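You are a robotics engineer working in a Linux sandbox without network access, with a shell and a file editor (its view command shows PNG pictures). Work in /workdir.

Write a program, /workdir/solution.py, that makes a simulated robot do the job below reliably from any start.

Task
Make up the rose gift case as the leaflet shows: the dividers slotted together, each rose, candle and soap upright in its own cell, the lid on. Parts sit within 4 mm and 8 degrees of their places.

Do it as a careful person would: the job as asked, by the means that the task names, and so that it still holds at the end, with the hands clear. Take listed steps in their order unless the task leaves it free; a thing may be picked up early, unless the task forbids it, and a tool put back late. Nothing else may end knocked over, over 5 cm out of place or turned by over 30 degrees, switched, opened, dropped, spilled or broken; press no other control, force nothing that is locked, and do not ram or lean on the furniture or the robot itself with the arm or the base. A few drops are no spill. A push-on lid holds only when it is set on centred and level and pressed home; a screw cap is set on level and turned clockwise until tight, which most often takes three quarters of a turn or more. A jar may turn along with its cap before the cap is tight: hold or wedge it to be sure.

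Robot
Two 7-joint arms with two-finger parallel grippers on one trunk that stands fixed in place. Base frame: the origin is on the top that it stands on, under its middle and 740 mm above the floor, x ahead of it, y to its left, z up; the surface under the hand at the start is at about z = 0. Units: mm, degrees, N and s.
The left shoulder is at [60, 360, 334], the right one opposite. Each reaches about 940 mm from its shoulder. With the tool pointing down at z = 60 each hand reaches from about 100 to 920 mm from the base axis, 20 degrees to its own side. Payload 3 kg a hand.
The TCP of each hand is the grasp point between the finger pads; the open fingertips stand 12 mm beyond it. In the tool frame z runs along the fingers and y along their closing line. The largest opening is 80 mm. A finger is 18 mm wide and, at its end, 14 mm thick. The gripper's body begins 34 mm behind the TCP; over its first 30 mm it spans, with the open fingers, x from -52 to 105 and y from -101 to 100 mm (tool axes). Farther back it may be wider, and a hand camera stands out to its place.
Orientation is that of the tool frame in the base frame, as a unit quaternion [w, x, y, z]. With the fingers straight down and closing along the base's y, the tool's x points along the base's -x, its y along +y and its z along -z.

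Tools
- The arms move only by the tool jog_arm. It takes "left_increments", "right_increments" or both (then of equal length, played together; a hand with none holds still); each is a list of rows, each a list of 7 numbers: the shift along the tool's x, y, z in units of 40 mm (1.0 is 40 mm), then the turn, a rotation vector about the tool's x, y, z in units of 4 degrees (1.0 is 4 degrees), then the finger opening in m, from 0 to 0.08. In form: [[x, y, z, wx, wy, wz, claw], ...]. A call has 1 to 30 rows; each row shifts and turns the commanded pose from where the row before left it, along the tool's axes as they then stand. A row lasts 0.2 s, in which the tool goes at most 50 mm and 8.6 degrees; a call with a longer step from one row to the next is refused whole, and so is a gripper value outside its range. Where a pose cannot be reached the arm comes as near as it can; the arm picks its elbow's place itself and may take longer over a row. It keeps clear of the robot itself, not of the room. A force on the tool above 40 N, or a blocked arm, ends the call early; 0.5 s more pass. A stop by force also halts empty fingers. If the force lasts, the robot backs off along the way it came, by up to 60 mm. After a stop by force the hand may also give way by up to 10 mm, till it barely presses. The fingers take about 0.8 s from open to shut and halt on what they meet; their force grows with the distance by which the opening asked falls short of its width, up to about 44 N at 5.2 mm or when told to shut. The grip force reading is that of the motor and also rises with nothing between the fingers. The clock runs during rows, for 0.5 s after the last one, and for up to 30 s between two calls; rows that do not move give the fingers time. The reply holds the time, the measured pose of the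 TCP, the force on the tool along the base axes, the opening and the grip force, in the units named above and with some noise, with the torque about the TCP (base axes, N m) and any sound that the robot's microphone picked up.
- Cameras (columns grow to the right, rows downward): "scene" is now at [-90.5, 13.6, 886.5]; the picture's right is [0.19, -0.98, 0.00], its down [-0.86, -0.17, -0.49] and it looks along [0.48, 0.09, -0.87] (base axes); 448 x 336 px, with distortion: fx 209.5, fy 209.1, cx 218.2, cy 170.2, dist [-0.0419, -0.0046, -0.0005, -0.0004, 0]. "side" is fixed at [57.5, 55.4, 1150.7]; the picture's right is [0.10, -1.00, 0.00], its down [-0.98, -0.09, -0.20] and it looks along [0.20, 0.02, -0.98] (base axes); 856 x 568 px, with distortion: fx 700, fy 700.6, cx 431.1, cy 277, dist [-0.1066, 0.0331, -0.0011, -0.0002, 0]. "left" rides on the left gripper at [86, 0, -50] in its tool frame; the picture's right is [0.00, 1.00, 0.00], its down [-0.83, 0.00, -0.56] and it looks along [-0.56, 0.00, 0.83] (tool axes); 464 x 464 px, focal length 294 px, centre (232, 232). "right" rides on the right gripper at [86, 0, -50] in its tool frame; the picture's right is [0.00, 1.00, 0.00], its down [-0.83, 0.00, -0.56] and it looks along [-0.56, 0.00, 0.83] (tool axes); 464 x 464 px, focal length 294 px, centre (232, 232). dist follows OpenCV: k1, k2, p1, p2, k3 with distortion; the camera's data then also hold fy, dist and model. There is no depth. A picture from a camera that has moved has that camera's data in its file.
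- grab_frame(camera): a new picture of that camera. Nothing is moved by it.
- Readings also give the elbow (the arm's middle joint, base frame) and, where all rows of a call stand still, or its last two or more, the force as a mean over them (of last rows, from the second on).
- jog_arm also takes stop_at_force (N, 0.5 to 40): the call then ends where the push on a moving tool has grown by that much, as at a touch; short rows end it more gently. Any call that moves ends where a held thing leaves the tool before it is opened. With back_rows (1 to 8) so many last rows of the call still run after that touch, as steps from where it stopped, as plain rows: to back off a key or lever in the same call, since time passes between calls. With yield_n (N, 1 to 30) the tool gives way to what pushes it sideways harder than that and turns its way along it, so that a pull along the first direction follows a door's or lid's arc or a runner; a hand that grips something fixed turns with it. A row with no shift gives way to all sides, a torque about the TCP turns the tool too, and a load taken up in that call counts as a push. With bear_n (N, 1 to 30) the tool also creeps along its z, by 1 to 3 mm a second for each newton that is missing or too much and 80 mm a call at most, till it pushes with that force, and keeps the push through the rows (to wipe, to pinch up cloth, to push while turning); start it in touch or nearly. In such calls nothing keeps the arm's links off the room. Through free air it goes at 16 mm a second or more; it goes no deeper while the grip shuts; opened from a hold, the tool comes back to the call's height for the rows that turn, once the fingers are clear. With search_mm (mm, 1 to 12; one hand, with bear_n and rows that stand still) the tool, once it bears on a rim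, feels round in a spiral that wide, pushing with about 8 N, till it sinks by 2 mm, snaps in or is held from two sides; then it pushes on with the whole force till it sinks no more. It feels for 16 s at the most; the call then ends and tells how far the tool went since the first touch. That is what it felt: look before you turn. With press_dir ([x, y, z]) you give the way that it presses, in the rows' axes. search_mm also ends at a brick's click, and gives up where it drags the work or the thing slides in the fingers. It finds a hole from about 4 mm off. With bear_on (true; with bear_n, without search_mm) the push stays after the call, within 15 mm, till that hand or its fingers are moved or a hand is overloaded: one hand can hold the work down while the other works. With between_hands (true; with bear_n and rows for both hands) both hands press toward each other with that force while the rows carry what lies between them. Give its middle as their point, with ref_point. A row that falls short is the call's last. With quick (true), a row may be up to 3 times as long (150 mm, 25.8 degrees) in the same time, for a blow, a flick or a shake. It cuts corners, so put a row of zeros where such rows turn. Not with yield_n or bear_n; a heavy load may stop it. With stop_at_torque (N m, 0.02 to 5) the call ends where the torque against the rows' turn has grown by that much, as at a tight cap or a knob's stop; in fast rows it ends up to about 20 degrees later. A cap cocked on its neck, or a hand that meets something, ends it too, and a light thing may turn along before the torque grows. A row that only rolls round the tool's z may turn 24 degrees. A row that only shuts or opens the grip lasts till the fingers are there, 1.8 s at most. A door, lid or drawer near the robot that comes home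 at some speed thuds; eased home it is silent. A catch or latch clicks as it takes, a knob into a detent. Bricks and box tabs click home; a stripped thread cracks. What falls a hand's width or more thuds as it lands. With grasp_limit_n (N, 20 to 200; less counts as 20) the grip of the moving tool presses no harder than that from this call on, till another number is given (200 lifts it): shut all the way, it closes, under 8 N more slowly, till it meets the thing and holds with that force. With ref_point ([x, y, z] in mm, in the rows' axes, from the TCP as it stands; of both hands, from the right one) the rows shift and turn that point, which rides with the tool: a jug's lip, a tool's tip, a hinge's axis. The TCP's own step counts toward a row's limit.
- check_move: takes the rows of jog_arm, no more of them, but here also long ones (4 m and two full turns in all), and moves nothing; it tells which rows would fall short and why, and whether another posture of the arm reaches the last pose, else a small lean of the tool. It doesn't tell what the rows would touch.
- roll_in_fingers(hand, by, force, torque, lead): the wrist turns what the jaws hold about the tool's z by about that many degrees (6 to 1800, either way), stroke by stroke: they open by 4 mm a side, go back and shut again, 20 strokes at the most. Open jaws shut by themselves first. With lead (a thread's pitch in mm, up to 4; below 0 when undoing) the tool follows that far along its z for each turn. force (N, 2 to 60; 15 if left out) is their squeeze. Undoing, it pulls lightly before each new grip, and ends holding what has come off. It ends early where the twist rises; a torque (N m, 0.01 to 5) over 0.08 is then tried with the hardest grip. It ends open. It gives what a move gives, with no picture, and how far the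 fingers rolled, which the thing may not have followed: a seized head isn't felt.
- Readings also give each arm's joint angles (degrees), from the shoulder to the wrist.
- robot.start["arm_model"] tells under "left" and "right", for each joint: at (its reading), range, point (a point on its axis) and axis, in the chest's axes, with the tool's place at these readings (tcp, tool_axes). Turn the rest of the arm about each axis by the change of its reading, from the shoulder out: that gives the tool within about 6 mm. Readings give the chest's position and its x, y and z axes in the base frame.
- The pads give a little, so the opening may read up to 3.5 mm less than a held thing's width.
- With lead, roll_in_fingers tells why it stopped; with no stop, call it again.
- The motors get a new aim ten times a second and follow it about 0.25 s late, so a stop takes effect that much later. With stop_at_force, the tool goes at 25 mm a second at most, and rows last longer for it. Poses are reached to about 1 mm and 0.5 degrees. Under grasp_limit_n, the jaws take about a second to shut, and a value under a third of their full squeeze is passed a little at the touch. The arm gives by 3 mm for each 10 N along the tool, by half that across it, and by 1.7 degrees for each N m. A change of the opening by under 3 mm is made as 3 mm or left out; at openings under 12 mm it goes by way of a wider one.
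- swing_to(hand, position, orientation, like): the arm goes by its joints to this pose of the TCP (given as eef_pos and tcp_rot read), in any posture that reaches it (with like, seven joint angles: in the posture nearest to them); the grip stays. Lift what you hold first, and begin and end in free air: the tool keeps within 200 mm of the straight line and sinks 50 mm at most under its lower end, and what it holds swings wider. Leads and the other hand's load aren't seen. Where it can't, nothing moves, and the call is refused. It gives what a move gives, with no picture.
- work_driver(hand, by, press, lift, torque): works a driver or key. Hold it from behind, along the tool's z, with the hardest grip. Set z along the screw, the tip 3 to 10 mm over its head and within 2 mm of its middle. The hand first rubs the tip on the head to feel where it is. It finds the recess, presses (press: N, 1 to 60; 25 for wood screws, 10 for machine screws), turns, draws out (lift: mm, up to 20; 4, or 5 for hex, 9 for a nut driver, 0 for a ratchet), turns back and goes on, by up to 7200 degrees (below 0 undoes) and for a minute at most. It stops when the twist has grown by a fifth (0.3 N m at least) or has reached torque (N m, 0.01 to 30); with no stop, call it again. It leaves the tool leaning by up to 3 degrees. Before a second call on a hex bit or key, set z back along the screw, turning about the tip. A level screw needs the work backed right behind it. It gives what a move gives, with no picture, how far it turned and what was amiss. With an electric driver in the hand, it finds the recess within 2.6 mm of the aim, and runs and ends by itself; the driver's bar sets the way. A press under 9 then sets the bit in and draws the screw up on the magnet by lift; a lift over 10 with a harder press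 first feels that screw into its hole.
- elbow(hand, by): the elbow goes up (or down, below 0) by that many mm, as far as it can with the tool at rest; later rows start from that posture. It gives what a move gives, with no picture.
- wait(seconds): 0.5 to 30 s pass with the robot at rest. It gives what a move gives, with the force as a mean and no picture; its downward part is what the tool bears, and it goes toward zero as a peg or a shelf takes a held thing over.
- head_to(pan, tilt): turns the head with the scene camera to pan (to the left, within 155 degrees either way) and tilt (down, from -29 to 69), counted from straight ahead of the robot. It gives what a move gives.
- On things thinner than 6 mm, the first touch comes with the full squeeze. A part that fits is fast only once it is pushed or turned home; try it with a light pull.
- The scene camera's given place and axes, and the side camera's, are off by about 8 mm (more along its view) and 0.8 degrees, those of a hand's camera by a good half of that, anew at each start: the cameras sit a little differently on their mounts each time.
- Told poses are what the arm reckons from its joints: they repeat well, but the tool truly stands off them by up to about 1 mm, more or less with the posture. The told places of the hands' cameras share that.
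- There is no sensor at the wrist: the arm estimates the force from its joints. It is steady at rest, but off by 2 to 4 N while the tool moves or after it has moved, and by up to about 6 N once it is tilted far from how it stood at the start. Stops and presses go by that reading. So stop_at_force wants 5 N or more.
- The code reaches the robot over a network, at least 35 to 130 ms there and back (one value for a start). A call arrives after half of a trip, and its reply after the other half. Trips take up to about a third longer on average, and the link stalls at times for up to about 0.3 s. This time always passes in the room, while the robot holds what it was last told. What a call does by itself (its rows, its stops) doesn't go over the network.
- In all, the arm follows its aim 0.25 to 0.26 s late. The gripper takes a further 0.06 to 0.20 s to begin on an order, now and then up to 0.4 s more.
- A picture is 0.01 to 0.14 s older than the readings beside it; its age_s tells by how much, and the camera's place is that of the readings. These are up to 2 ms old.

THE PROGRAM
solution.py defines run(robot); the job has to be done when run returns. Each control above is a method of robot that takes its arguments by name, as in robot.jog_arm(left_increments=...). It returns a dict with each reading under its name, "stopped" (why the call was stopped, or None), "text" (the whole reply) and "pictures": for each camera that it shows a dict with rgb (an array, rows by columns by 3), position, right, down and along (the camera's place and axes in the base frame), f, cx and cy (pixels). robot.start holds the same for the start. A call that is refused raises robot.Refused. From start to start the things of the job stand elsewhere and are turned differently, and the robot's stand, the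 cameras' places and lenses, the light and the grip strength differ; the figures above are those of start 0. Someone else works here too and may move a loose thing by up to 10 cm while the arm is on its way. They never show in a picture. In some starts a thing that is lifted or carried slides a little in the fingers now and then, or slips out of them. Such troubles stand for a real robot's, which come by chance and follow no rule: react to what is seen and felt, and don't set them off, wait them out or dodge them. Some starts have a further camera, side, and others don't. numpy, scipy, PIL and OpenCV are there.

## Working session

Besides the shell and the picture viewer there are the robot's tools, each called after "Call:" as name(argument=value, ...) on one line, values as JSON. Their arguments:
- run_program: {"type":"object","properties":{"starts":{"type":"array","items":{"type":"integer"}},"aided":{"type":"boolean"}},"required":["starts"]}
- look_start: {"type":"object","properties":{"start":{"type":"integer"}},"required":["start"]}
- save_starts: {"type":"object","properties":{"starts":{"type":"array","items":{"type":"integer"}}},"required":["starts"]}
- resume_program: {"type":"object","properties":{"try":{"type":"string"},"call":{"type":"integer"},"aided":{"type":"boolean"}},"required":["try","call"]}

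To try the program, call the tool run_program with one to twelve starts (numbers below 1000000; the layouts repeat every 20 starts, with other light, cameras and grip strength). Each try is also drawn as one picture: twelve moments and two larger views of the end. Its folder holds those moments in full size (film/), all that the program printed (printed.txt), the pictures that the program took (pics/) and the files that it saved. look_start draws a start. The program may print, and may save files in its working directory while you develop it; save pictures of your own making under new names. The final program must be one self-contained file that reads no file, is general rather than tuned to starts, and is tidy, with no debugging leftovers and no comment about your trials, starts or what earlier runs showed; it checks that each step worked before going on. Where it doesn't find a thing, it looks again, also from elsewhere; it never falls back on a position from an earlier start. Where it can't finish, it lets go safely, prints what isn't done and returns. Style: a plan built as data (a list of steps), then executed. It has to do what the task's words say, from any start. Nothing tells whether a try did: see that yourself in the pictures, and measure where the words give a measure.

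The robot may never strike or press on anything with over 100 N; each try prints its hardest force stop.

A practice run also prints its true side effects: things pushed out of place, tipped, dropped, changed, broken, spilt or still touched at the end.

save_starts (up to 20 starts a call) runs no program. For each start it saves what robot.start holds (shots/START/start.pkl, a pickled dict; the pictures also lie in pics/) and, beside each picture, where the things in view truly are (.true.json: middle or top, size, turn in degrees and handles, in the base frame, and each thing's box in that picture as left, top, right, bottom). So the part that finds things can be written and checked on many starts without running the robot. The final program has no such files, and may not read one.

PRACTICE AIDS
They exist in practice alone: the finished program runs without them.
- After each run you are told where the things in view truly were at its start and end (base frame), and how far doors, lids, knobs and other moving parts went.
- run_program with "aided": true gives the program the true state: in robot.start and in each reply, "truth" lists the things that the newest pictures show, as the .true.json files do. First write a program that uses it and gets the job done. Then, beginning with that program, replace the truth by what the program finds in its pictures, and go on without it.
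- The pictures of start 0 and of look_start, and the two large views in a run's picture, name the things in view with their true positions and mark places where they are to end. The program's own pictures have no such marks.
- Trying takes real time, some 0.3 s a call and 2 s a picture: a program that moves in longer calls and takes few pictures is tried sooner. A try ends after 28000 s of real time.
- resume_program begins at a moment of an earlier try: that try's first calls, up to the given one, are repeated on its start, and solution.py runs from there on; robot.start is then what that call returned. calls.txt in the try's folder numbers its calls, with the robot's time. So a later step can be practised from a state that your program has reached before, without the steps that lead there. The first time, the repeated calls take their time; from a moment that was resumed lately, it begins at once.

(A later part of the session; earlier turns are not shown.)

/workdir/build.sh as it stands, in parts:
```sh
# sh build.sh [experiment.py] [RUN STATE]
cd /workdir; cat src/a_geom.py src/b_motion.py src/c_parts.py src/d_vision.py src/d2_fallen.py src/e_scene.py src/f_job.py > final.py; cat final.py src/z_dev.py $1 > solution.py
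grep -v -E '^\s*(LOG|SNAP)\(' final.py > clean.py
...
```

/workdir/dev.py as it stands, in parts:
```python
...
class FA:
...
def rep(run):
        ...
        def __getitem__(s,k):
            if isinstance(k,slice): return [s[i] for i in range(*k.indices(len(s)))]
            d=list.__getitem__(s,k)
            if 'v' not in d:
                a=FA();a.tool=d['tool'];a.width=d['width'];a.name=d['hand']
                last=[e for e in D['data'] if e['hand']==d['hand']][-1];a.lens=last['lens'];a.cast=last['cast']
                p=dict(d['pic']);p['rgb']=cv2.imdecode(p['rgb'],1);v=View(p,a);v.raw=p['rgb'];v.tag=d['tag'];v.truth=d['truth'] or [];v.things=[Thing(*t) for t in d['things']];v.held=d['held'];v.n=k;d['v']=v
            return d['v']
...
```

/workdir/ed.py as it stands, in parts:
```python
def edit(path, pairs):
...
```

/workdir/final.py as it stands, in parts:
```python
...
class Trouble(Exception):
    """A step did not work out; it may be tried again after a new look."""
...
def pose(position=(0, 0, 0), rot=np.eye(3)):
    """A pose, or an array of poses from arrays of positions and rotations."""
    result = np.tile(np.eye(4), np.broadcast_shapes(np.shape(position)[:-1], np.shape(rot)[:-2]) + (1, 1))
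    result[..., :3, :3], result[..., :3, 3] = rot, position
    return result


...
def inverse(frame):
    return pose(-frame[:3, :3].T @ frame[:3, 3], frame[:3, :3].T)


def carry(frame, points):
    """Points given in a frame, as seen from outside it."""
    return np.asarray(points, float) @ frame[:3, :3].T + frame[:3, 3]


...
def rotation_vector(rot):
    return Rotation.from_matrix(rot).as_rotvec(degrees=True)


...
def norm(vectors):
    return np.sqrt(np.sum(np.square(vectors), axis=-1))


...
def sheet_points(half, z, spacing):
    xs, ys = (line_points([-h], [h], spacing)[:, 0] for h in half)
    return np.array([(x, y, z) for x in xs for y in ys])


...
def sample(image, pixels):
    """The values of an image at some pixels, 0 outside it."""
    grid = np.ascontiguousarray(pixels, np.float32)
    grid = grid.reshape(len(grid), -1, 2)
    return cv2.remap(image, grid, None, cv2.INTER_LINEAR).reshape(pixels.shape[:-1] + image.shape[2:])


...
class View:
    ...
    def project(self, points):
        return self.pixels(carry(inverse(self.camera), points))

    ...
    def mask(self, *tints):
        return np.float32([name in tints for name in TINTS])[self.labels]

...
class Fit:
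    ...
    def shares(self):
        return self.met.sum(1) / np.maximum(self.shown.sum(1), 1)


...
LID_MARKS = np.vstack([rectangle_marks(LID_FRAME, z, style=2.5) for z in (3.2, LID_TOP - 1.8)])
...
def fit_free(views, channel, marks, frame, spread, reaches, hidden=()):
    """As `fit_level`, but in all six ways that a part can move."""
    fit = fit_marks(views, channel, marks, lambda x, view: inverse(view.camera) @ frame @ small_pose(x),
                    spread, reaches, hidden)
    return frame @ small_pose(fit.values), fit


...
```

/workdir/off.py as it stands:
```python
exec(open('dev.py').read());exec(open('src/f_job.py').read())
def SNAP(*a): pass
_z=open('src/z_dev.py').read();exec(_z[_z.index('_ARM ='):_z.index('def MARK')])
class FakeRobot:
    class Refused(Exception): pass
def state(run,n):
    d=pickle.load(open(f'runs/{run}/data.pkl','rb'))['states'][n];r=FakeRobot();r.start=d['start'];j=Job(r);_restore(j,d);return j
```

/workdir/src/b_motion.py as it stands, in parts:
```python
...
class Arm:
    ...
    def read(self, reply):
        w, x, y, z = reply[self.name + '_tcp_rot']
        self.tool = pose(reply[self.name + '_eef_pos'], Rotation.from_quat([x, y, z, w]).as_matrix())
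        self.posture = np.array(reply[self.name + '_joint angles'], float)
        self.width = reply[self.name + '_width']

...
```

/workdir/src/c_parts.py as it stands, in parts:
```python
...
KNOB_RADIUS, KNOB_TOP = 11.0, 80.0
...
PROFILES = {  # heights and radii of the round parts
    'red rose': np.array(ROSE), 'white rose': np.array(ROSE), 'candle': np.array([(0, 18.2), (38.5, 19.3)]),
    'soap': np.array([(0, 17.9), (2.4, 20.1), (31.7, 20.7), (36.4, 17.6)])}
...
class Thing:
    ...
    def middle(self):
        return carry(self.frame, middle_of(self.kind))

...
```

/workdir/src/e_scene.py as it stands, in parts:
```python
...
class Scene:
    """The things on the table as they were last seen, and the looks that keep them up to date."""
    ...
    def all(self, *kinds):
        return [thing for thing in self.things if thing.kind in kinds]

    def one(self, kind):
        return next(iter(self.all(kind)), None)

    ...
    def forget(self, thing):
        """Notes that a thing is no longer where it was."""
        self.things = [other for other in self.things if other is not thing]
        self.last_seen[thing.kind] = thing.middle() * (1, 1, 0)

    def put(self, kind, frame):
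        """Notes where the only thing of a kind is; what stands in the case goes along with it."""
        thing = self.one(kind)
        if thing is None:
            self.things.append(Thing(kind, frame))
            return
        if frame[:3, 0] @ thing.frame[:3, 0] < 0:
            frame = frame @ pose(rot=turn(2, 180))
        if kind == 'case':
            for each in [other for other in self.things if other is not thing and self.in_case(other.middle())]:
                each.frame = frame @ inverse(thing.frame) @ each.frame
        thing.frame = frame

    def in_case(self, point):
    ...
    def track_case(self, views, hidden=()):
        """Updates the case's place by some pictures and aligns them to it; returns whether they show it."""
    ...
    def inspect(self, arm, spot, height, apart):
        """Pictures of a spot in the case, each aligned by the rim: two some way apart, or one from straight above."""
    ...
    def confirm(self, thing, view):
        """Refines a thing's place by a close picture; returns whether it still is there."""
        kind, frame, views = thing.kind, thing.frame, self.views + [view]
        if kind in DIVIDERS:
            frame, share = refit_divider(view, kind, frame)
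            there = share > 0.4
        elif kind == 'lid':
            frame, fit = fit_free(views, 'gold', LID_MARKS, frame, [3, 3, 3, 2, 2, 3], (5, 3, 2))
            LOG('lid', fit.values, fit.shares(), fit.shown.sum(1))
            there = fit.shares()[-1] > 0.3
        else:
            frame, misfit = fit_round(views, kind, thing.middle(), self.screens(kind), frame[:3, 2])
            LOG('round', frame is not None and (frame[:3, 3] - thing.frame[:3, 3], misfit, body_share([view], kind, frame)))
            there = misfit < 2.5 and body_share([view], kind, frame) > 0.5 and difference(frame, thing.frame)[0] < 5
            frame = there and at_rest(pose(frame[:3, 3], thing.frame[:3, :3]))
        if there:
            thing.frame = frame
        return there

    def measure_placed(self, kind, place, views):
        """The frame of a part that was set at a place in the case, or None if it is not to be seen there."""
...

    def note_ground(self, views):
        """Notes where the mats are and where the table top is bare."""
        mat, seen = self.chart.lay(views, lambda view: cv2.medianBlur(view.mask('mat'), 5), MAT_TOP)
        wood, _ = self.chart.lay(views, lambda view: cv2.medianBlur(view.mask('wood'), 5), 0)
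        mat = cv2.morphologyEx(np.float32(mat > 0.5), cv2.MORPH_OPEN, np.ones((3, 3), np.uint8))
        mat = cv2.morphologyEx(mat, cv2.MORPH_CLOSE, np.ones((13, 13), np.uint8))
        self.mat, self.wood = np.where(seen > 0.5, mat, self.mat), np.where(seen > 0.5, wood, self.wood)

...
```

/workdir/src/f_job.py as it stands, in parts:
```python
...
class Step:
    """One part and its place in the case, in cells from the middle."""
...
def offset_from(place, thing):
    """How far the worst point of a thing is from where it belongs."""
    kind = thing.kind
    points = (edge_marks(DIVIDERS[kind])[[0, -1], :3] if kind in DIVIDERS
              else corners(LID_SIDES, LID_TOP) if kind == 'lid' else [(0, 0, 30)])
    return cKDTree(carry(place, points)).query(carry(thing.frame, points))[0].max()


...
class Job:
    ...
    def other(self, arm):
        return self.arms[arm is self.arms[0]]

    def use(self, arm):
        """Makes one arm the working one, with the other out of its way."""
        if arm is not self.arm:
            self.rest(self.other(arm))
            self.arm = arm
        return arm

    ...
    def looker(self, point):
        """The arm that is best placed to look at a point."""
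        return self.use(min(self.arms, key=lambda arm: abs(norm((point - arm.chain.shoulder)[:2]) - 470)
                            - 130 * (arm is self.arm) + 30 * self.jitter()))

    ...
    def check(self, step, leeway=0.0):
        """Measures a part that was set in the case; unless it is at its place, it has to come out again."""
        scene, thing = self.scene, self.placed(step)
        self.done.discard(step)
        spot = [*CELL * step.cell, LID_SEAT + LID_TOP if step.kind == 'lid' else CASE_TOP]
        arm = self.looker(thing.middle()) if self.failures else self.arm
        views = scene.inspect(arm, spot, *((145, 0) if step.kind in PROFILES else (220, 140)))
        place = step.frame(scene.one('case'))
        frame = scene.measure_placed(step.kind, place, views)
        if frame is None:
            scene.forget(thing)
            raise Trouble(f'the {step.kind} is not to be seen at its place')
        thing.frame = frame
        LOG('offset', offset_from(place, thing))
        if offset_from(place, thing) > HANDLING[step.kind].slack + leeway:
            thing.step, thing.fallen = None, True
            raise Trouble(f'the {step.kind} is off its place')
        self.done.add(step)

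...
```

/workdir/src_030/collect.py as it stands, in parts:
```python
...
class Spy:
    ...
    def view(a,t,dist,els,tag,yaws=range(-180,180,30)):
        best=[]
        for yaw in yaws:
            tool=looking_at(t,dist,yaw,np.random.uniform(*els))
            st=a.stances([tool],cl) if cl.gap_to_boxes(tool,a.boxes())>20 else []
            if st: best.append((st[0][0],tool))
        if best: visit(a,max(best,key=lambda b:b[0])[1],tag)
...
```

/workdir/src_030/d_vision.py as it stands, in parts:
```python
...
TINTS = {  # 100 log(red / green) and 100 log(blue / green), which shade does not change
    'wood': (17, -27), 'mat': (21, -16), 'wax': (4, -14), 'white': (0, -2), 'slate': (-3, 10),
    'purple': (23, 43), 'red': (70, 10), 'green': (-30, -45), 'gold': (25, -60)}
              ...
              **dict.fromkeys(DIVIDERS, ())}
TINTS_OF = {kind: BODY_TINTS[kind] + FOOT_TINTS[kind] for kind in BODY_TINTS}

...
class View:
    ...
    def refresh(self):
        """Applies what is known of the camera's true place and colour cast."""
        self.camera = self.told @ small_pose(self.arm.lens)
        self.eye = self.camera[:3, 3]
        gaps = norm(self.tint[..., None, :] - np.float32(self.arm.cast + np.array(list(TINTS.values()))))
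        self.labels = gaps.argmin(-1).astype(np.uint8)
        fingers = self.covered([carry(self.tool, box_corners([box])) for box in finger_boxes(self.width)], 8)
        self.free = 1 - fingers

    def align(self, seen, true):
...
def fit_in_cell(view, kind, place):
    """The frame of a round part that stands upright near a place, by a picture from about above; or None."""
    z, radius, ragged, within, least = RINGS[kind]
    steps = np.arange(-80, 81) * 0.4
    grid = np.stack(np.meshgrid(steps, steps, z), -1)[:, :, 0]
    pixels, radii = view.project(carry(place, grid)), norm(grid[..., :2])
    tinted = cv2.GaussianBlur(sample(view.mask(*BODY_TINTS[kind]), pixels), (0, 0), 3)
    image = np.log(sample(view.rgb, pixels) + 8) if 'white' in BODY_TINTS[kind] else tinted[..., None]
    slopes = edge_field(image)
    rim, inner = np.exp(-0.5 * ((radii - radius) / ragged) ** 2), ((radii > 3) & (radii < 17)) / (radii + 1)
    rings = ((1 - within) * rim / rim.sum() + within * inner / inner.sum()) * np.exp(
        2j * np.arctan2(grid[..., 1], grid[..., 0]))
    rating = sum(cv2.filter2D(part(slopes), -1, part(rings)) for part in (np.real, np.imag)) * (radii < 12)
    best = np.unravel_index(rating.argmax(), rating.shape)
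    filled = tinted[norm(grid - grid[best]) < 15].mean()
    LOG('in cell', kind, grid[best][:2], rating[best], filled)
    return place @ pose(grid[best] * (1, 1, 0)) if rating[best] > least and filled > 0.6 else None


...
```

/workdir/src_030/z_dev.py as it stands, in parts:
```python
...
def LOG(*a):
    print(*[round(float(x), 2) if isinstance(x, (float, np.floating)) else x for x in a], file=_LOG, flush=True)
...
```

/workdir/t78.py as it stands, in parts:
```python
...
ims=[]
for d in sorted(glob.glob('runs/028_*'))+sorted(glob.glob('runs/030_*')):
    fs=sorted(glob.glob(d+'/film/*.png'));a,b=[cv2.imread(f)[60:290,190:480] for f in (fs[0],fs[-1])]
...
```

```bash
cd /workdir; sed -n 136,320p src/d_vision.py; sed -n 346,372p src/d_vision.py
```

```text
        for _ in range(count):
            cell = np.unravel_index(best.argmax(), best.shape)
            found.append((best[cell], pose([*self.places[cell], 0], turn(2, yaws[ratings[:, *cell].argmax()]))))
            best[norm(self.places - self.places[cell]) < apart] = -np.inf
        return found


# ---------------------------------------------------------------- fitting parts with straight edges

ROUNDED = -1.0


def make_marks(points, along, outward, style=0.0):
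    """Points on an edge of a part, each with the edge's direction and the way to its darker side.

    With a width as `style` they lie on a bright line instead; a ROUNDED edge is sharp only as a skyline."""
    points = np.atleast_2d(points)
    return np.c_[points, np.tile([*along, *outward, style], (len(points), 1))]


def rectangle_marks(half, z, sign=1, style=0.0):
    ends = corners(half, z)
    return np.vstack([make_marks(line_points(a, b, 4)[2:-2], unit(b - a), sign * np.cross(unit(b - a), UP), style)
                      for a, b in zip(np.roll(ends, 1, axis=0), ends)])


def match_marks(view, image, free, seen, marks, reach):
    """Searches an image across each mark; `seen` is the part's pose in the camera's frame.

    Returns which marks are in sight, which of them were found, where, and their normals."""
    points, along, outward, style = np.split(marks, [3, 6, 9], axis=1)
    local = carry(seen, points)
    pixels = view.pixels(local)
    normals = unit(view.pixels(carry(seen, points + 0.5 * along)) - pixels)[:, ::-1] * [1, -1]
    normals[np.sum((view.pixels(carry(seen, points + 0.5 * outward)) - pixels) * normals, 1) < 0] *= -1
    offsets = np.arange(-reach, reach + 0.1, 0.25)

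    def profile(shift):
        return sample(image, pixels[:, None] + (offsets + shift)[..., None] * normals[:, None])

    half = np.maximum(style * view.focal / np.maximum(local[:, 2:], 30) / 2, 1.0)
    crest = (profile(1 - half) + profile(half - 1) - profile(-1 - half) - profile(half + 1)) / 2
    strength = np.where(style > 0, crest, profile(-1.0) - profile(1.0))
    best = strength.argmax(1)
    middle = np.clip(best, 1, len(offsets) - 2)
    before, peak, after = (strength[np.arange(len(best)), middle + k] for k in (-1, 0, 1))
    shifts = offsets[middle] + 0.125 * (before - after) / np.minimum(before - 2 * peak + after, -1e-6)
    shown = (local[:, 2] > 20) & (sample(free, pixels + np.array([-4, 4])[:, None, None] * normals).min(0) > 0.99)
    shown &= (style[:, 0] != ROUNDED) | (np.sum(outward @ seen[:3, :3].T * unit(local), 1) > 0.25)
    return shown, shown & (best == middle) & (peak > 6), pixels + shifts[:, None] * normals, normals


@dataclass
class Fit:
    values: np.ndarray
    shown: np.ndarray  # for each view and mark, whether the mark is in sight
    met: np.ndarray  # and whether it lies on an edge

    def shares(self):
        return self.met.sum(1) / np.maximum(self.shown.sum(1), 1)


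def fit_marks(views, channel, marks, seen, spread, reaches, hidden=()):
    """Fits some values, which start at 0 and may be off by `spread`, so that marks lie on the edges seen.

    `seen(values, view)` is the part's pose in that view's camera frame."""
    values, spread = np.zeros(len(spread)), np.array(spread, float)
    frees = [view.clear_of(hidden) for view in views]

    def errors(x):
        return [np.sum((view.pixels(carry(seen(x, view), marks[:, :3])) - pixels) * normals, 1)
                for view, (_, _, pixels, normals) in zip(views, matches)]

    for reach in reaches:
        matches = [match_marks(view, getattr(view, channel), free, seen(values, view), marks, reach)
                   for view, free in zip(views, frees)]
        used = np.concatenate([match[1] for match in matches])
        for _ in range(4):
            error = np.concatenate(errors(values))
            slopes = np.array([np.concatenate(errors(values + 0.01 * axis)) - error
                               for axis in np.eye(len(values))]) / 0.01
            weighted = slopes * used / (1 + (error / (0.25 * reach + 0.2)) ** 2)
            values = values - np.linalg.solve(weighted @ slopes.T + np.diag(spread ** -2.0),
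                                              weighted @ error + values * spread ** -2.0)
    return Fit(values, np.array([match[0] for match in matches]),
               np.array([match[1] for match in matches]) & (np.abs(errors(values)) < 1.5))


def level_change(values):
    """A pose from a shift in x and y and a turn about z."""
    return pose([values[0], values[1], 0], turn(2, values[2]))


CASE_MARKS = np.vstack([rectangle_marks(np.add(CASE_RIM, 0.3), CASE_TOP, style=ROUNDED),
                        rectangle_marks(np.subtract(CASE_INSIDE, 0.3), CASE_TOP, -1)])
LID_MARKS = np.vstack([rectangle_marks(LID_FRAME, z, style=2.5) for z in (3.2, LID_TOP - 1.8)])


def spot_case(views):
    """Where the case about is, by its white rim."""
    chart = Chart(3.0)
    blue, _ = chart.lay(views, lambda view: view.blue / (cv2.blur(view.blue, (41, 41)) + 10), CASE_TOP)
    inside, rim, outside = (ring_points(np.add(CASE_INSIDE, grown), 0, 2) for grown in (-9, 3.5, 13))

    def rate(rot):
        return 3 * chart.mean_over(blue, rim @ rot.T) - chart.mean_over(blue, np.vstack([inside, outside, outside])
                                                                         @ rot.T) * 3

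    return chart.best_places(rate, np.arange(0, 180, 3))[0][1]


def both_ways(frame):
    """A frame and the same turned by a quarter, as a rough look may mistake a box's length for its width."""
    return [frame, frame @ pose(rot=turn(2, 90))]


def fit_level(views, marks, frame, spread, reaches, hidden=()):
    """Shifts and turns a part in its own plane until its marks lie on the edges seen."""
    fit = fit_marks(views, 'blue', marks, lambda x, view: inverse(view.camera) @ frame @ level_change(x),
                    spread, reaches, hidden)
    return frame @ level_change(fit.values), fit


def fit_free(views, channel, marks, frame, spread, reaches, hidden=()):
    """As `fit_level`, but in all six ways that a part can move."""
    fit = fit_marks(views, channel, marks, lambda x, view: inverse(view.camera) @ frame @ small_pose(x),
                    spread, reaches, hidden)
    return frame @ small_pose(fit.values), fit


def best_fit(results):
    """Of some results that each end in a fit, the one with the most marks met."""
    return max(results, key=lambda result: result[-1].met.sum())


def refit_case(view, frame, hidden):
    """Where one close picture shows the case, or None if that is not within a few mm of a frame."""
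    found, fit = fit_free([view], 'blue', CASE_MARKS, frame, [20, 20, 0.3, 0.1, 0.1, 10], (8, 4, 3, 3), hidden)
    along = np.abs(CASE_MARKS[:, 3]) > 0.5
    share = min(fit.met[0, sides].sum() / (fit.shown[0, sides].sum() + 8) for sides in (along, ~along))
    LOG('case', fit.values, share)
    return found if share > 0.5 and difference(found, frame)[0] < 6 else None


def fit_lens(views, guess):
    """The case's frame and the error of the camera's mounting, fitted together from a guess of that error; or None."""
    def seen(x, view):
        return inverse(view.told @ small_pose(guess + x[3:])) @ frame @ level_change(x)

    for each in views:
        each.camera = each.told @ small_pose(guess)
    for frame in both_ways(spot_case(views[:2])):
        fit = fit_marks(views, 'blue', CASE_MARKS, seen, [20, 20, 10, 6, 6, 10, 1, 1, 1], (14, 10, 7, 5, 3, 2, 2))
        if fit.shares().min() > 0.8:
            return frame @ level_change(fit.values), guess + fit.values[3:]
    return None


def pad_marks(opening):
    """The marks on the edges of the finger pads that the camera sees, in the tool's frame."""
    edge, marks = opening / 2 + 9.4, []
    for side in (1, -1):
        marks += [make_marks(line_points((9, side * edge, -3), (9, side * edge, 8), 0.6), UP, (0, -side, 0)),
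                  make_marks(line_points((9, side * (edge - 7), 10.1), (9, side * (edge - 1.5), 10.1), 0.3),
                             (0, 1, 0), -UP)]
    return np.vstack(marks)


def refine_lens(views):
    """The error of the camera's mounting, with what the case tells little of taken from where the fingers show."""
    view = copy(views[0])
    view.gray, view.free = np.mean([each.rgb.mean(2) for each in views], 0), np.ones_like(view.free)

    def change(x):
        return about(view.tool[:3, 3], pose(x[:3], turn(2, x[3])))

    fit = fit_marks([view], 'gray', pad_marks(view.width), lambda x, _: inverse(view.camera) @ change(x) @ view.tool,
                    [3, 3, 3, 2], (10, 6, 3, 2))
    lens = inverse(view.told) @ inverse(change(fit.values)) @ view.camera
    LOG('pads', fit.values, fit.shares())
    return np.r_[lens[:3, 3], rotation_vector(lens[:3, :3])] if fit.shares()[0] > 0.8 else view.arm.lens


def spot_leaflet(views):
    """Where the leaflet's foot is, by its edge against the table."""
def fit_lid(views, heights, tilts):
    """The frame of the lid, if some pictures show it near one of some heights and tilts; else None."""
    guesses = []
    for rating, rough in (spot_lid(views, z) for z in heights):
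        if rating > 0.9 and all(view.shows(rough[:3, 3])[0] for view in views[:2]):
            guesses += [frame @ about(LID_TOP * UP, small_pose([0, 0, 0, *tilt, 0]))
                        for frame in both_ways(rough) for tilt in tilts]
    if not guesses:
        return None
    frame, fit = best_fit([fit_free(views, 'gold', LID_MARKS, guess, [10, 10, 6, 5, 5, 10], (11, 7, 4, 3, 2))
                           for guess in guesses])
    LOG('lid', frame[:3, 3], tilt_of(frame), fit.met.sum(), fit.shown.sum())
    return frame if fit.met.sum() > max(0.5 * fit.shown.sum(), 150) else None


def edge_marks(half):
    """The marks along a divider's top edge, up to some distance from its middle."""
    return make_marks(line_points((-half, 0, DIVIDER_HEIGHT), (half, 0, DIVIDER_HEIGHT), 2),
                      (1, 0, 0), (0, 1, 0), DIVIDER_THICKNESS)


def spot_edges(views, z, hidden):
    """The rough frames of what may be dividers that stand at a height, by their bright top edges."""
    def ridges(view):
        crests = cv2.morphologyEx(np.log(view.blue + 10), cv2.MORPH_TOPHAT, np.ones((9, 9), np.uint8))
        return cv2.blur(np.minimum(crests, 0.5) * view.clear_of(hidden), (3, 3))
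```

```bash
cd /workdir; cat > t84.py <<'E'
exec(open('off.py').read())
neg=[];pos=[];off=[]
for d in sorted(glob.glob('runs/03[03]_*')):
    A=rep(d[5:]);tags=[list.__getitem__(A,k)['tag'] for k in range(len(A))]
    ks=[k for k in range(len(A)-1) if tags[k]==tags[k+1]=='attempt/check/inspect/pair_over']
    for k in ks[2:]:
        V=[A[k],A[k+1]];s=Scene();s.things=V[0].things
        if not s.track_case(V): continue
        place=Step('lid').frame(s.one('case'));on=any(t.kind=='lid' and t.step for t in s.things)
        frame,fit=fit_free(V,'gold',LID_MARKS,place,[6,6,10,6,6,4],(12,8,4,3,2))
        (pos if on else neg).append(fit.shares())
        if on:
            for sh in ((16,0,0),(0,16,0),(0,0,-19),(12,12,-10)):
                p2=place@pose(sh);frame,fit=fit_free(V,'gold',LID_MARKS,p2,[6,6,10,6,6,4],(12,8,4,3,2));off.append((*fit.shares(),offset_from(p2,Thing('lid',frame))))
print('neg',np.sort(np.min(neg,1))[-5:],np.sort(np.mean(neg,1))[-5:]);print('pos',np.sort(np.min(pos,1))[:8],np.sort(np.mean(pos,1))[:8]);off=np.array(off);print(off[off[:,2]<6])
E
python3 t84.py
```

```text
neg [0.42 0.42 0.42 0.43 0.48] [0.45 0.45 0.46 0.47 0.51]
pos [0.39 0.41 0.44 0.45 0.46 0.48 0.49 0.52] [0.42 0.45 0.47 0.5  0.52 0.54 0.55 0.56]
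[[0.32 0.36 4.74]
 [0.45 0.43 4.84]
 [0.39 0.35 5.5 ]
 [0.39 0.23 4.11]
 [0.37 0.37 5.33]
 [0.25 0.43 4.8 ]
 [0.33 0.43 5.22]
 [0.5  0.31 2.32]
 [0.33 0.47 4.4 ]
 [0.37 0.46 4.21]
 [0.34 0.2  4.18]
 [0.37 0.4  5.86]]
```

```bash
cd /workdir; cat > t85.py <<'E'
exec(open('off.py').read())
neg=[];pos=[];off=[]
def knob(V,frame):
    P=carry(frame,sheet_points((6,6),KNOB_TOP-7,2));return [sample(v.mask('gold'),v.project(P)).mean() for v in V],[sample(v.free,v.project(P)).mean() for v in V]
for d in sorted(glob.glob('runs/028_*')+glob.glob('runs/03[03]_*')):
    A=rep(d[5:]);tags=[list.__getitem__(A,k)['tag'] for k in range(len(A))]
    ks=[k for k in range(len(A)-1) if tags[k]==tags[k+1]=='attempt/check/inspect/pair_over']
    for k in ks[3:]:
        V=[A[k],A[k+1]];s=Scene();s.things=V[0].things
        if not s.track_case(V): continue
        place=Step('lid').frame(s.one('case'));on=any(t.kind=='lid' and t.step for t in s.things)
        frame,fit=fit_free(V,'gold',LID_MARKS,place,[6,6,10,6,6,4],(12,8,4,3,2))
        kn,fr=knob(V,frame);(pos if on else neg).append((*kn,*fr,*fit.shares()))
        if on:
            for sh in ((16,0,0),(0,16,0),(0,0,-19),(12,12,-10)):
                p2=place@pose(sh);frame,fit=fit_free(V,'gold',LID_MARKS,p2,[6,6,10,6,6,4],(12,8,4,3,2));off.append((*knob(V,frame)[0],*fit.shares(),offset_from(p2,Thing('lid',frame))))
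neg=np.array(neg);pos=np.array(pos);off=np.array(off)
print('neg',np.sort(neg[:,:2].mean(1))[-8:]);print('pos',pos[np.argsort(pos[:,:2].mean(1))[:10]]);print(off[off[:,-1]<4.5])
E
python3 t85.py
```

```text
neg [0.09 0.09 0.1  0.11 0.11 0.12 0.12 0.16]
pos [[0.62 0.62 1.   1.   0.46 0.39]
 [0.52 0.72 1.   1.   0.44 0.5 ]
 [0.75 0.5  1.   1.   0.64 0.52]
 [0.77 0.52 1.   1.   0.58 0.53]
 [0.76 0.52 1.   1.   0.46 0.65]
 [0.49 0.8  1.   1.   0.68 0.55]
 [0.64 0.66 1.   1.   0.48 0.41]
 [0.76 0.56 1.   1.   0.64 0.62]
 [0.82 0.53 1.   1.   0.5  0.65]
 [0.56 0.8  1.   1.   0.57 0.58]]
[[0.36 0.38 0.36 0.35 3.33]
 [0.37 0.45 0.43 0.29 3.97]
 [0.46 0.4  0.32 0.48 4.33]
 [0.52 0.43 0.28 0.35 4.  ]
 [0.16 0.29 0.36 0.23 3.22]
 [0.31 0.41 0.39 0.23 4.11]
 [0.25 0.26 0.5  0.31 2.32]
 [0.53 0.46 0.33 0.47 4.4 ]
 [0.28 0.27 0.37 0.46 4.21]
 [0.15 0.27 0.34 0.2  4.18]]
```

```bash
cd /workdir; cp -r src src_033; cat > e9.py <<'E'
exec(open('ed.py').read())
edit('src/d_vision.py',[
('''        self.labels = gaps.argmin(-1).astype(np.uint8)
''','''        self.labels = gaps.argmin(-1).astype(np.uint8)
        washed_out = (self.blue > 250) & (self.tint - self.arm.cast > (9, 4)).all(-1)
        self.labels[washed_out] = list(TINTS).index('purple')
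'''),
('''    filled = tinted[norm(grid - grid[best]) < 15].mean()
''','''    filled = np.maximum(tinted, sample(view.rgb, pixels).max(-1) < BLACK)[norm(grid - grid[best]) < 15].mean()
'''),
('''TINTS_OF = {kind''','''BLACK = 6  # what is darker than this has no tint to speak of
TINTS_OF = {kind'''),
('''def edge_marks(half):''','''def fit_seated_lid(views, place):
    """The frame of the lid near its place on the case, if some pictures show its gold frame and knob; else None."""
    frame, fit = fit_free(views, 'gold', LID_MARKS, place, [6, 6, 10, 6, 6, 4], (12, 8, 4, 3, 2))
    knob = carry(frame, sheet_points((6, 6), KNOB_TOP - 7, 2))
    gold = np.mean([sample(view.mask('gold'), view.project(knob)) for view in views])
    LOG('lid on', (inverse(place) @ frame)[:3, 3], rotation_vector((inverse(place) @ frame)[:3, :3]), fit.shares(), gold)
    return frame if gold > 0.4 and fit.shares().min() > 0.3 else None


def edge_marks(half):'''),
])
edit('src/e_scene.py',[
(('''        if kind == 'lid':
            frame, fit = fit_free(views, 'gold', LID_MARKS, place''','''    def note_ground'''),'''        return fit_seated_lid(views, place) if kind == 'lid' else fit_in_cell(views[0], kind, place)

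'''),
])
edit('src/f_job.py',[
(('''        arm = self.looker(thing.middle()) if self.failures else self.arm''','''        thing.frame = frame
        LOG('offset\''''),'''        first = self.looker(thing.middle()) if self.failures else self.arm
        for arm in (first, self.other(first)):
            views = scene.inspect(self.use(arm), spot, *((145, 0) if step.kind in PROFILES else (220, 140)))
            place = step.frame(scene.one('case'))
            frame = scene.measure_placed(step.kind, place, views)
            if frame is not None:
                break
        else:
            scene.forget(thing)
            raise Trouble(f'the {step.kind} is not to be seen at its place')
'''),
])
E
python3 e9.py; sh build.sh; python3 lint.py
for s in 72 71 73 67 68 62; do echo "=== $s"; grep -v "##\|^case" runs/033_start$s/log.txt | grep -B13 -A1 "TROUBLE the .* \(off its\|did not shut\)" | cut -c1-170; done
```

```text
once: ['__str__']
attrs never read: {'gray'}
unused in lid_holds {'thing'}
unused in ways {'arm'}
2533 lines
=== 72
  pic 74 attempt/check/inspect
in cell red rose [-0.4  0.8] 0.69 0.93
offset 0.89
===== red rose at (-1, 1)
  state 11 call 551 
  pic 75 attempt/find/look_around/pair_over
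  pic 76 attempt/find/look_around/pair_over
found [('red rose', 337.0, -394.0, 28.0, 0), ('red rose', 403.0, -407.0, 28.0, 0)]
choose 144 [('r', 86), ('r', 86), ('r', 81), ('l', 87), ('l', 85), ('l', 83)]
hold left red rose [ 337.1 -393.8   28. ] [ 0.   0.  40.5] 170.0 45.0 [ 57.8  63.9  18.1  54.4  -8.   59.6 -65.6]
  pic 77 attempt/take
round (array([ 0.2, -0.2,  0.6]), np.float64(0.7329191979211958), np.float32(0.97761023))
gripped 0.0
TROUBLE the fingers did not shut on the red rose 
===== red rose at (-1, 1)
=== 71
  pic 89 attempt/find/look_around/pair_over
  pic 90 attempt/find/look_around/pair_over
found [('red rose', 326.0, -400.0, 28.0, 0), ('red rose', 388.0, -365.0, 28.0, 0)]
choose 144 [('r', 65), ('r', 65), ('r', 63), ('l', 97), ('l', 97), ('l', 97)]
hold left red rose [ 387.7 -364.7   28. ] [ 0.  0. 39.] 180.0 120.0 [ 60.4  66.1  11.1  47.5 -11.   67.2   9.2]
  pic 91 attempt/take
round (array([-0. ,  0.3, -1. ]), np.float64(0.7664044728251369), np.float32(0.99930316))
gripped 39.4
  pic 92 attempt/set_in/hover_over/measure_hold
lowered [0.2 1.1 0.1]
  pic 93 attempt/check/inspect
in cell red rose [ 2.  -2.8] 0.7 0.91
offset 3.44
TROUBLE the red rose is off its place 
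===== red rose at (-1, 1)
--
  pic 95 attempt/find/look_around/pair_over
  pic 96 attempt/find/look_around/pair_over
found [('red rose', 366.0, -176.0, 28.0, 0)]
choose 72 [('r', 87), ('r', 74), ('r', 74), ('l', 111), ('l', 111), ('l', 111)]
hold left red rose [ 366.1 -175.6   28. ] [ 0.  0. 39.] 180.0 120.0 [ 62.1  29.8  -1.9 112.5   1.6  37.7  -0.8]
  pic 97 attempt/take
round (array([-0.,  0.,  0.]), np.float64(0.5302520497999188), np.float32(0.99406797))
gripped 39.4
  pic 98 attempt/set_in/hover_over/measure_hold
lowered [ 1.2  0.6 -0.2]
  pic 99 attempt/check/inspect
in cell red rose [ 0.  -2.8] 0.68 0.91
offset 2.8
TROUBLE the red rose is off its place 
===== red rose at (-1, 1)
=== 73
  pic 64 attempt/find/look_closely/pair_over
close rating 0.8
closely [ 464.5 -281.    25.5] 21.01 [0.4 0.  0.9]
choose 74 [('r', 142), ('r', 142), ('r', 139), ('l', 103), ('l', 107), ('l', 73)]
hold right soap [ 464.5 -281.    25.5] [ 0.  0. 35.] 170.0 135.0 [  7.6  10.4   2.6 144.1   3.2  36.7 -10.8]
  pic 65 attempt/take
round (array([-0.4, -0.3,  0.2]), np.float64(0.8916059455432679), np.float32(0.9980861))
gripped 40.0
  pic 66 attempt/set_in/hover_over/measure_hold
lowered [-0.3  0.5  0.1]
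  pic 67 attempt/check/inspect
in cell soap [1.6 2. ] 0.72 1.0
offset 2.56
TROUBLE the soap is off its place 
===== soap at (0, -1)
--
  pic 69 attempt/find/look_around/pair_over
  pic 70 attempt/find/look_around/pair_over
found [('soap', 415.0, 24.0, 20.0, 0)]
choose 134 [('r', 151), ('r', 151), ('r', 149), ('l', 143), ('l', 143), ('l', 139)]
hold right soap [415.4  24.3  20. ] [ 0.   0.  33.5] 180.0 45.0 [  44.7   19.9    2.4  132.7   -1.8   27.5 -176.5]
  pic 71 attempt/take
round (array([ 0.2, -0. , -1.1]), np.float64(0.7628810123783456), np.float32(0.9868741))
gripped 39.6
  pic 72 attempt/set_in/hover_over/measure_hold
lowered [-0.3  0.   0.1]
  pic 73 attempt/check/inspect
in cell soap [ 2.  -1.6] 0.68 1.0
offset 2.56
TROUBLE the soap is off its place 
===== soap at (0, -1)
=== 67
  pic 80 attempt/find/look_around/pair_over
  pic 81 attempt/find/look_around/pair_over
found [('red rose', 381.0, -400.0, 28.0, 0)]
choose 72 [('r', 59), ('r', 60), ('r', 59), ('l', 84), ('l', 84), ('l', 84)]
hold left red rose [ 380.7 -399.6   28. ] [ 0.   0.  40.5] 170.0 105.0 [62.  62.6  8.5 56.2 -7.5 51.8 -5.6]
  pic 82 attempt/take
round (array([0.4, 0.1, 0. ]), np.float64(1.023035651542699), np.float32(0.97603834))
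gripped 39.1
  pic 83 attempt/set_in/hover_over/measure_hold
lowered [-0.4 -0.7 -0.9]
  pic 84 attempt/check/inspect
in cell red rose [-2.4 -2.8] 0.7 0.92
offset 3.69
TROUBLE the red rose is off its place 
===== red rose at (-1, -1)
=== 68
  pic 62 attempt/find/look_around/pair_over
  pic 63 attempt/find/look_around/pair_over
found [('red rose', 384.0, -311.0, 28.0, 0), ('red rose', 398.0, -188.0, 23.0, 56), ('soap', 453.0, -330.0, 28.0, 0), ('soap', 454.0, -252.0, 28.0, 0), ('white rose', 481
choose 286 [('r', 130), ('r', 129), ('r', 135), ('l', 144), ('l', 144), ('l', 144)]
hold left soap [ 453.9 -252.    28. ] [ 0.   0.  33.5] 180.0 120.0 [54.7 47.7  3.3 81.4 -3.1 51.1 -1.1]
  pic 64 attempt/take
round (array([ 0.3, -0.6,  2.9]), np.float64(1.097796667441557), np.float32(0.99556094))
gripped 39.8
  pic 65 attempt/set_in/hover_over/measure_hold
lowered [-0.5  0.1  0.2]
  pic 66 attempt/check/inspect
in cell soap [ 2.  -2.4] 0.73 1.0
offset 3.12
TROUBLE the soap is off its place 
===== soap at (0, 1)
=== 62
  pic 78 attempt/find/look_around/pair_over
  pic 79 attempt/find/look_around/pair_over
found [('red rose', 403.0, -409.0, 28.0, 0), ('red rose', 403.0, -253.0, 28.0, 0), ('red rose', 403.0, -331.0, 28.0, 0)]
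choose 216 [('r', 91), ('r', 91), ('r', 91), ('l', 101), ('l', 100), ('l', 100)]
hold left red rose [ 403.1 -252.9   28. ] [ 0.  0. 39.] 180.0 120.0 [63.3 42.6 -3.1 89.7  2.8 47.8 -0.9]
  pic 80 attempt/take
round (array([ 0. ,  0.1, -0.7]), np.float64(0.7253325049318651), np.float32(0.9995471))
gripped 39.3
  pic 81 attempt/set_in/hover_over/measure_hold
lowered [ 0.1  0.4 -0.1]
  pic 82 attempt/check/inspect
in cell red rose [-2.   1.6] 0.69 0.91
offset 2.56
TROUBLE the red rose is off its place 
===== red rose at (1, 1)
```

```bash
cd /workdir; ls; cat build.sh; wc -l clean.py solution.py; python3 lint.py; ls runs | tail -15
```

```text
build.sh
cc.py
clean.py
dev.py
dev_case.py
e.py
e1.py
e2.py
e3.py
e4.py
e5.py
e6.py
e7.py
e8.py
e9.py
ed.py
ends.py
feas.py
final.py
kin_test.py
lg.sh
lib0.py
lint.py
mont.py
off.py
p1.py
par.sh
pics
runs
sets.py
sh.py
shots
show.py
solution.py
src
src_012
src_015
src_016
src_017
src_019
src_026
src_028
src_030
src_033
start0
t1.py
t10.py
t11.py
t12.py
t13.py
t14.py
t15.py
t16.py
t17.py
t18.py
t19.py
t2.py
t20.py
t21.py
t22.py
t23.py
t24.py
t25.py
t26.py
t27.py
t28.py
t29.py
t3.py
t30.py
t31.py
t4.py
t40.py
t41.py
t42.py
t43.py
t44.py
t45.py
t46.py
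t47.py
t48.py
t49.py
t5.py
t50.py
t51.py
t52.py
t6.py
t60.py
t61.py
t62.py
t63.py
t64.py
t65.py
t7.py
t70.py
t71.py
t72.py
t73.py
t74.py
t75.py
t76.py
t77.py
t78.py
t79.py
t8.py
t80.py
t81.py
t82.py
t83.py
t84.py
t85.py
t9.py
t_dbg.py
t_exh.py
t_plan.py
t_plan2.py
t_sur.py
truth.py
v
x
# sh build.sh [experiment.py] [RUN STATE]
cd /workdir; cat src/a_geom.py src/b_motion.py src/c_parts.py src/d_vision.py src/d2_fallen.py src/e_scene.py src/f_job.py > final.py; cat final.py src/z_dev.py $1 > solution.py
grep -v -E '^\s*(LOG|SNAP)\(' final.py > clean.py
if [ -n "$2" ]; then python3 - $2 $3 <<'P'
import pickle,zlib,base64,sys
d=pickle.load(open(f'runs/{sys.argv[1]}/data.pkl','rb'))['states'][int(sys.argv[2])]
open('solution.py','a').write('\nRESUME=%r\n'%base64.b64encode(zlib.compress(pickle.dumps(d))).decode());print('call',d['call'])
P
fi
python3 -c "import ast;ast.parse(open('solution.py').read());ast.parse(open('clean.py').read())"
  2533 clean.py
  2640 solution.py
  5173 total
once: ['__str__']
attrs never read: {'gray'}
unused in lid_holds {'thing'}
unused in ways {'arm'}
2533 lines
030_start70
031_start59
032_start59
033_start60
033_start62
033_start63
033_start65
033_start66
033_start67
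033_start68
033_start71
033_start72
033_start73
033_start78
033_start79
```

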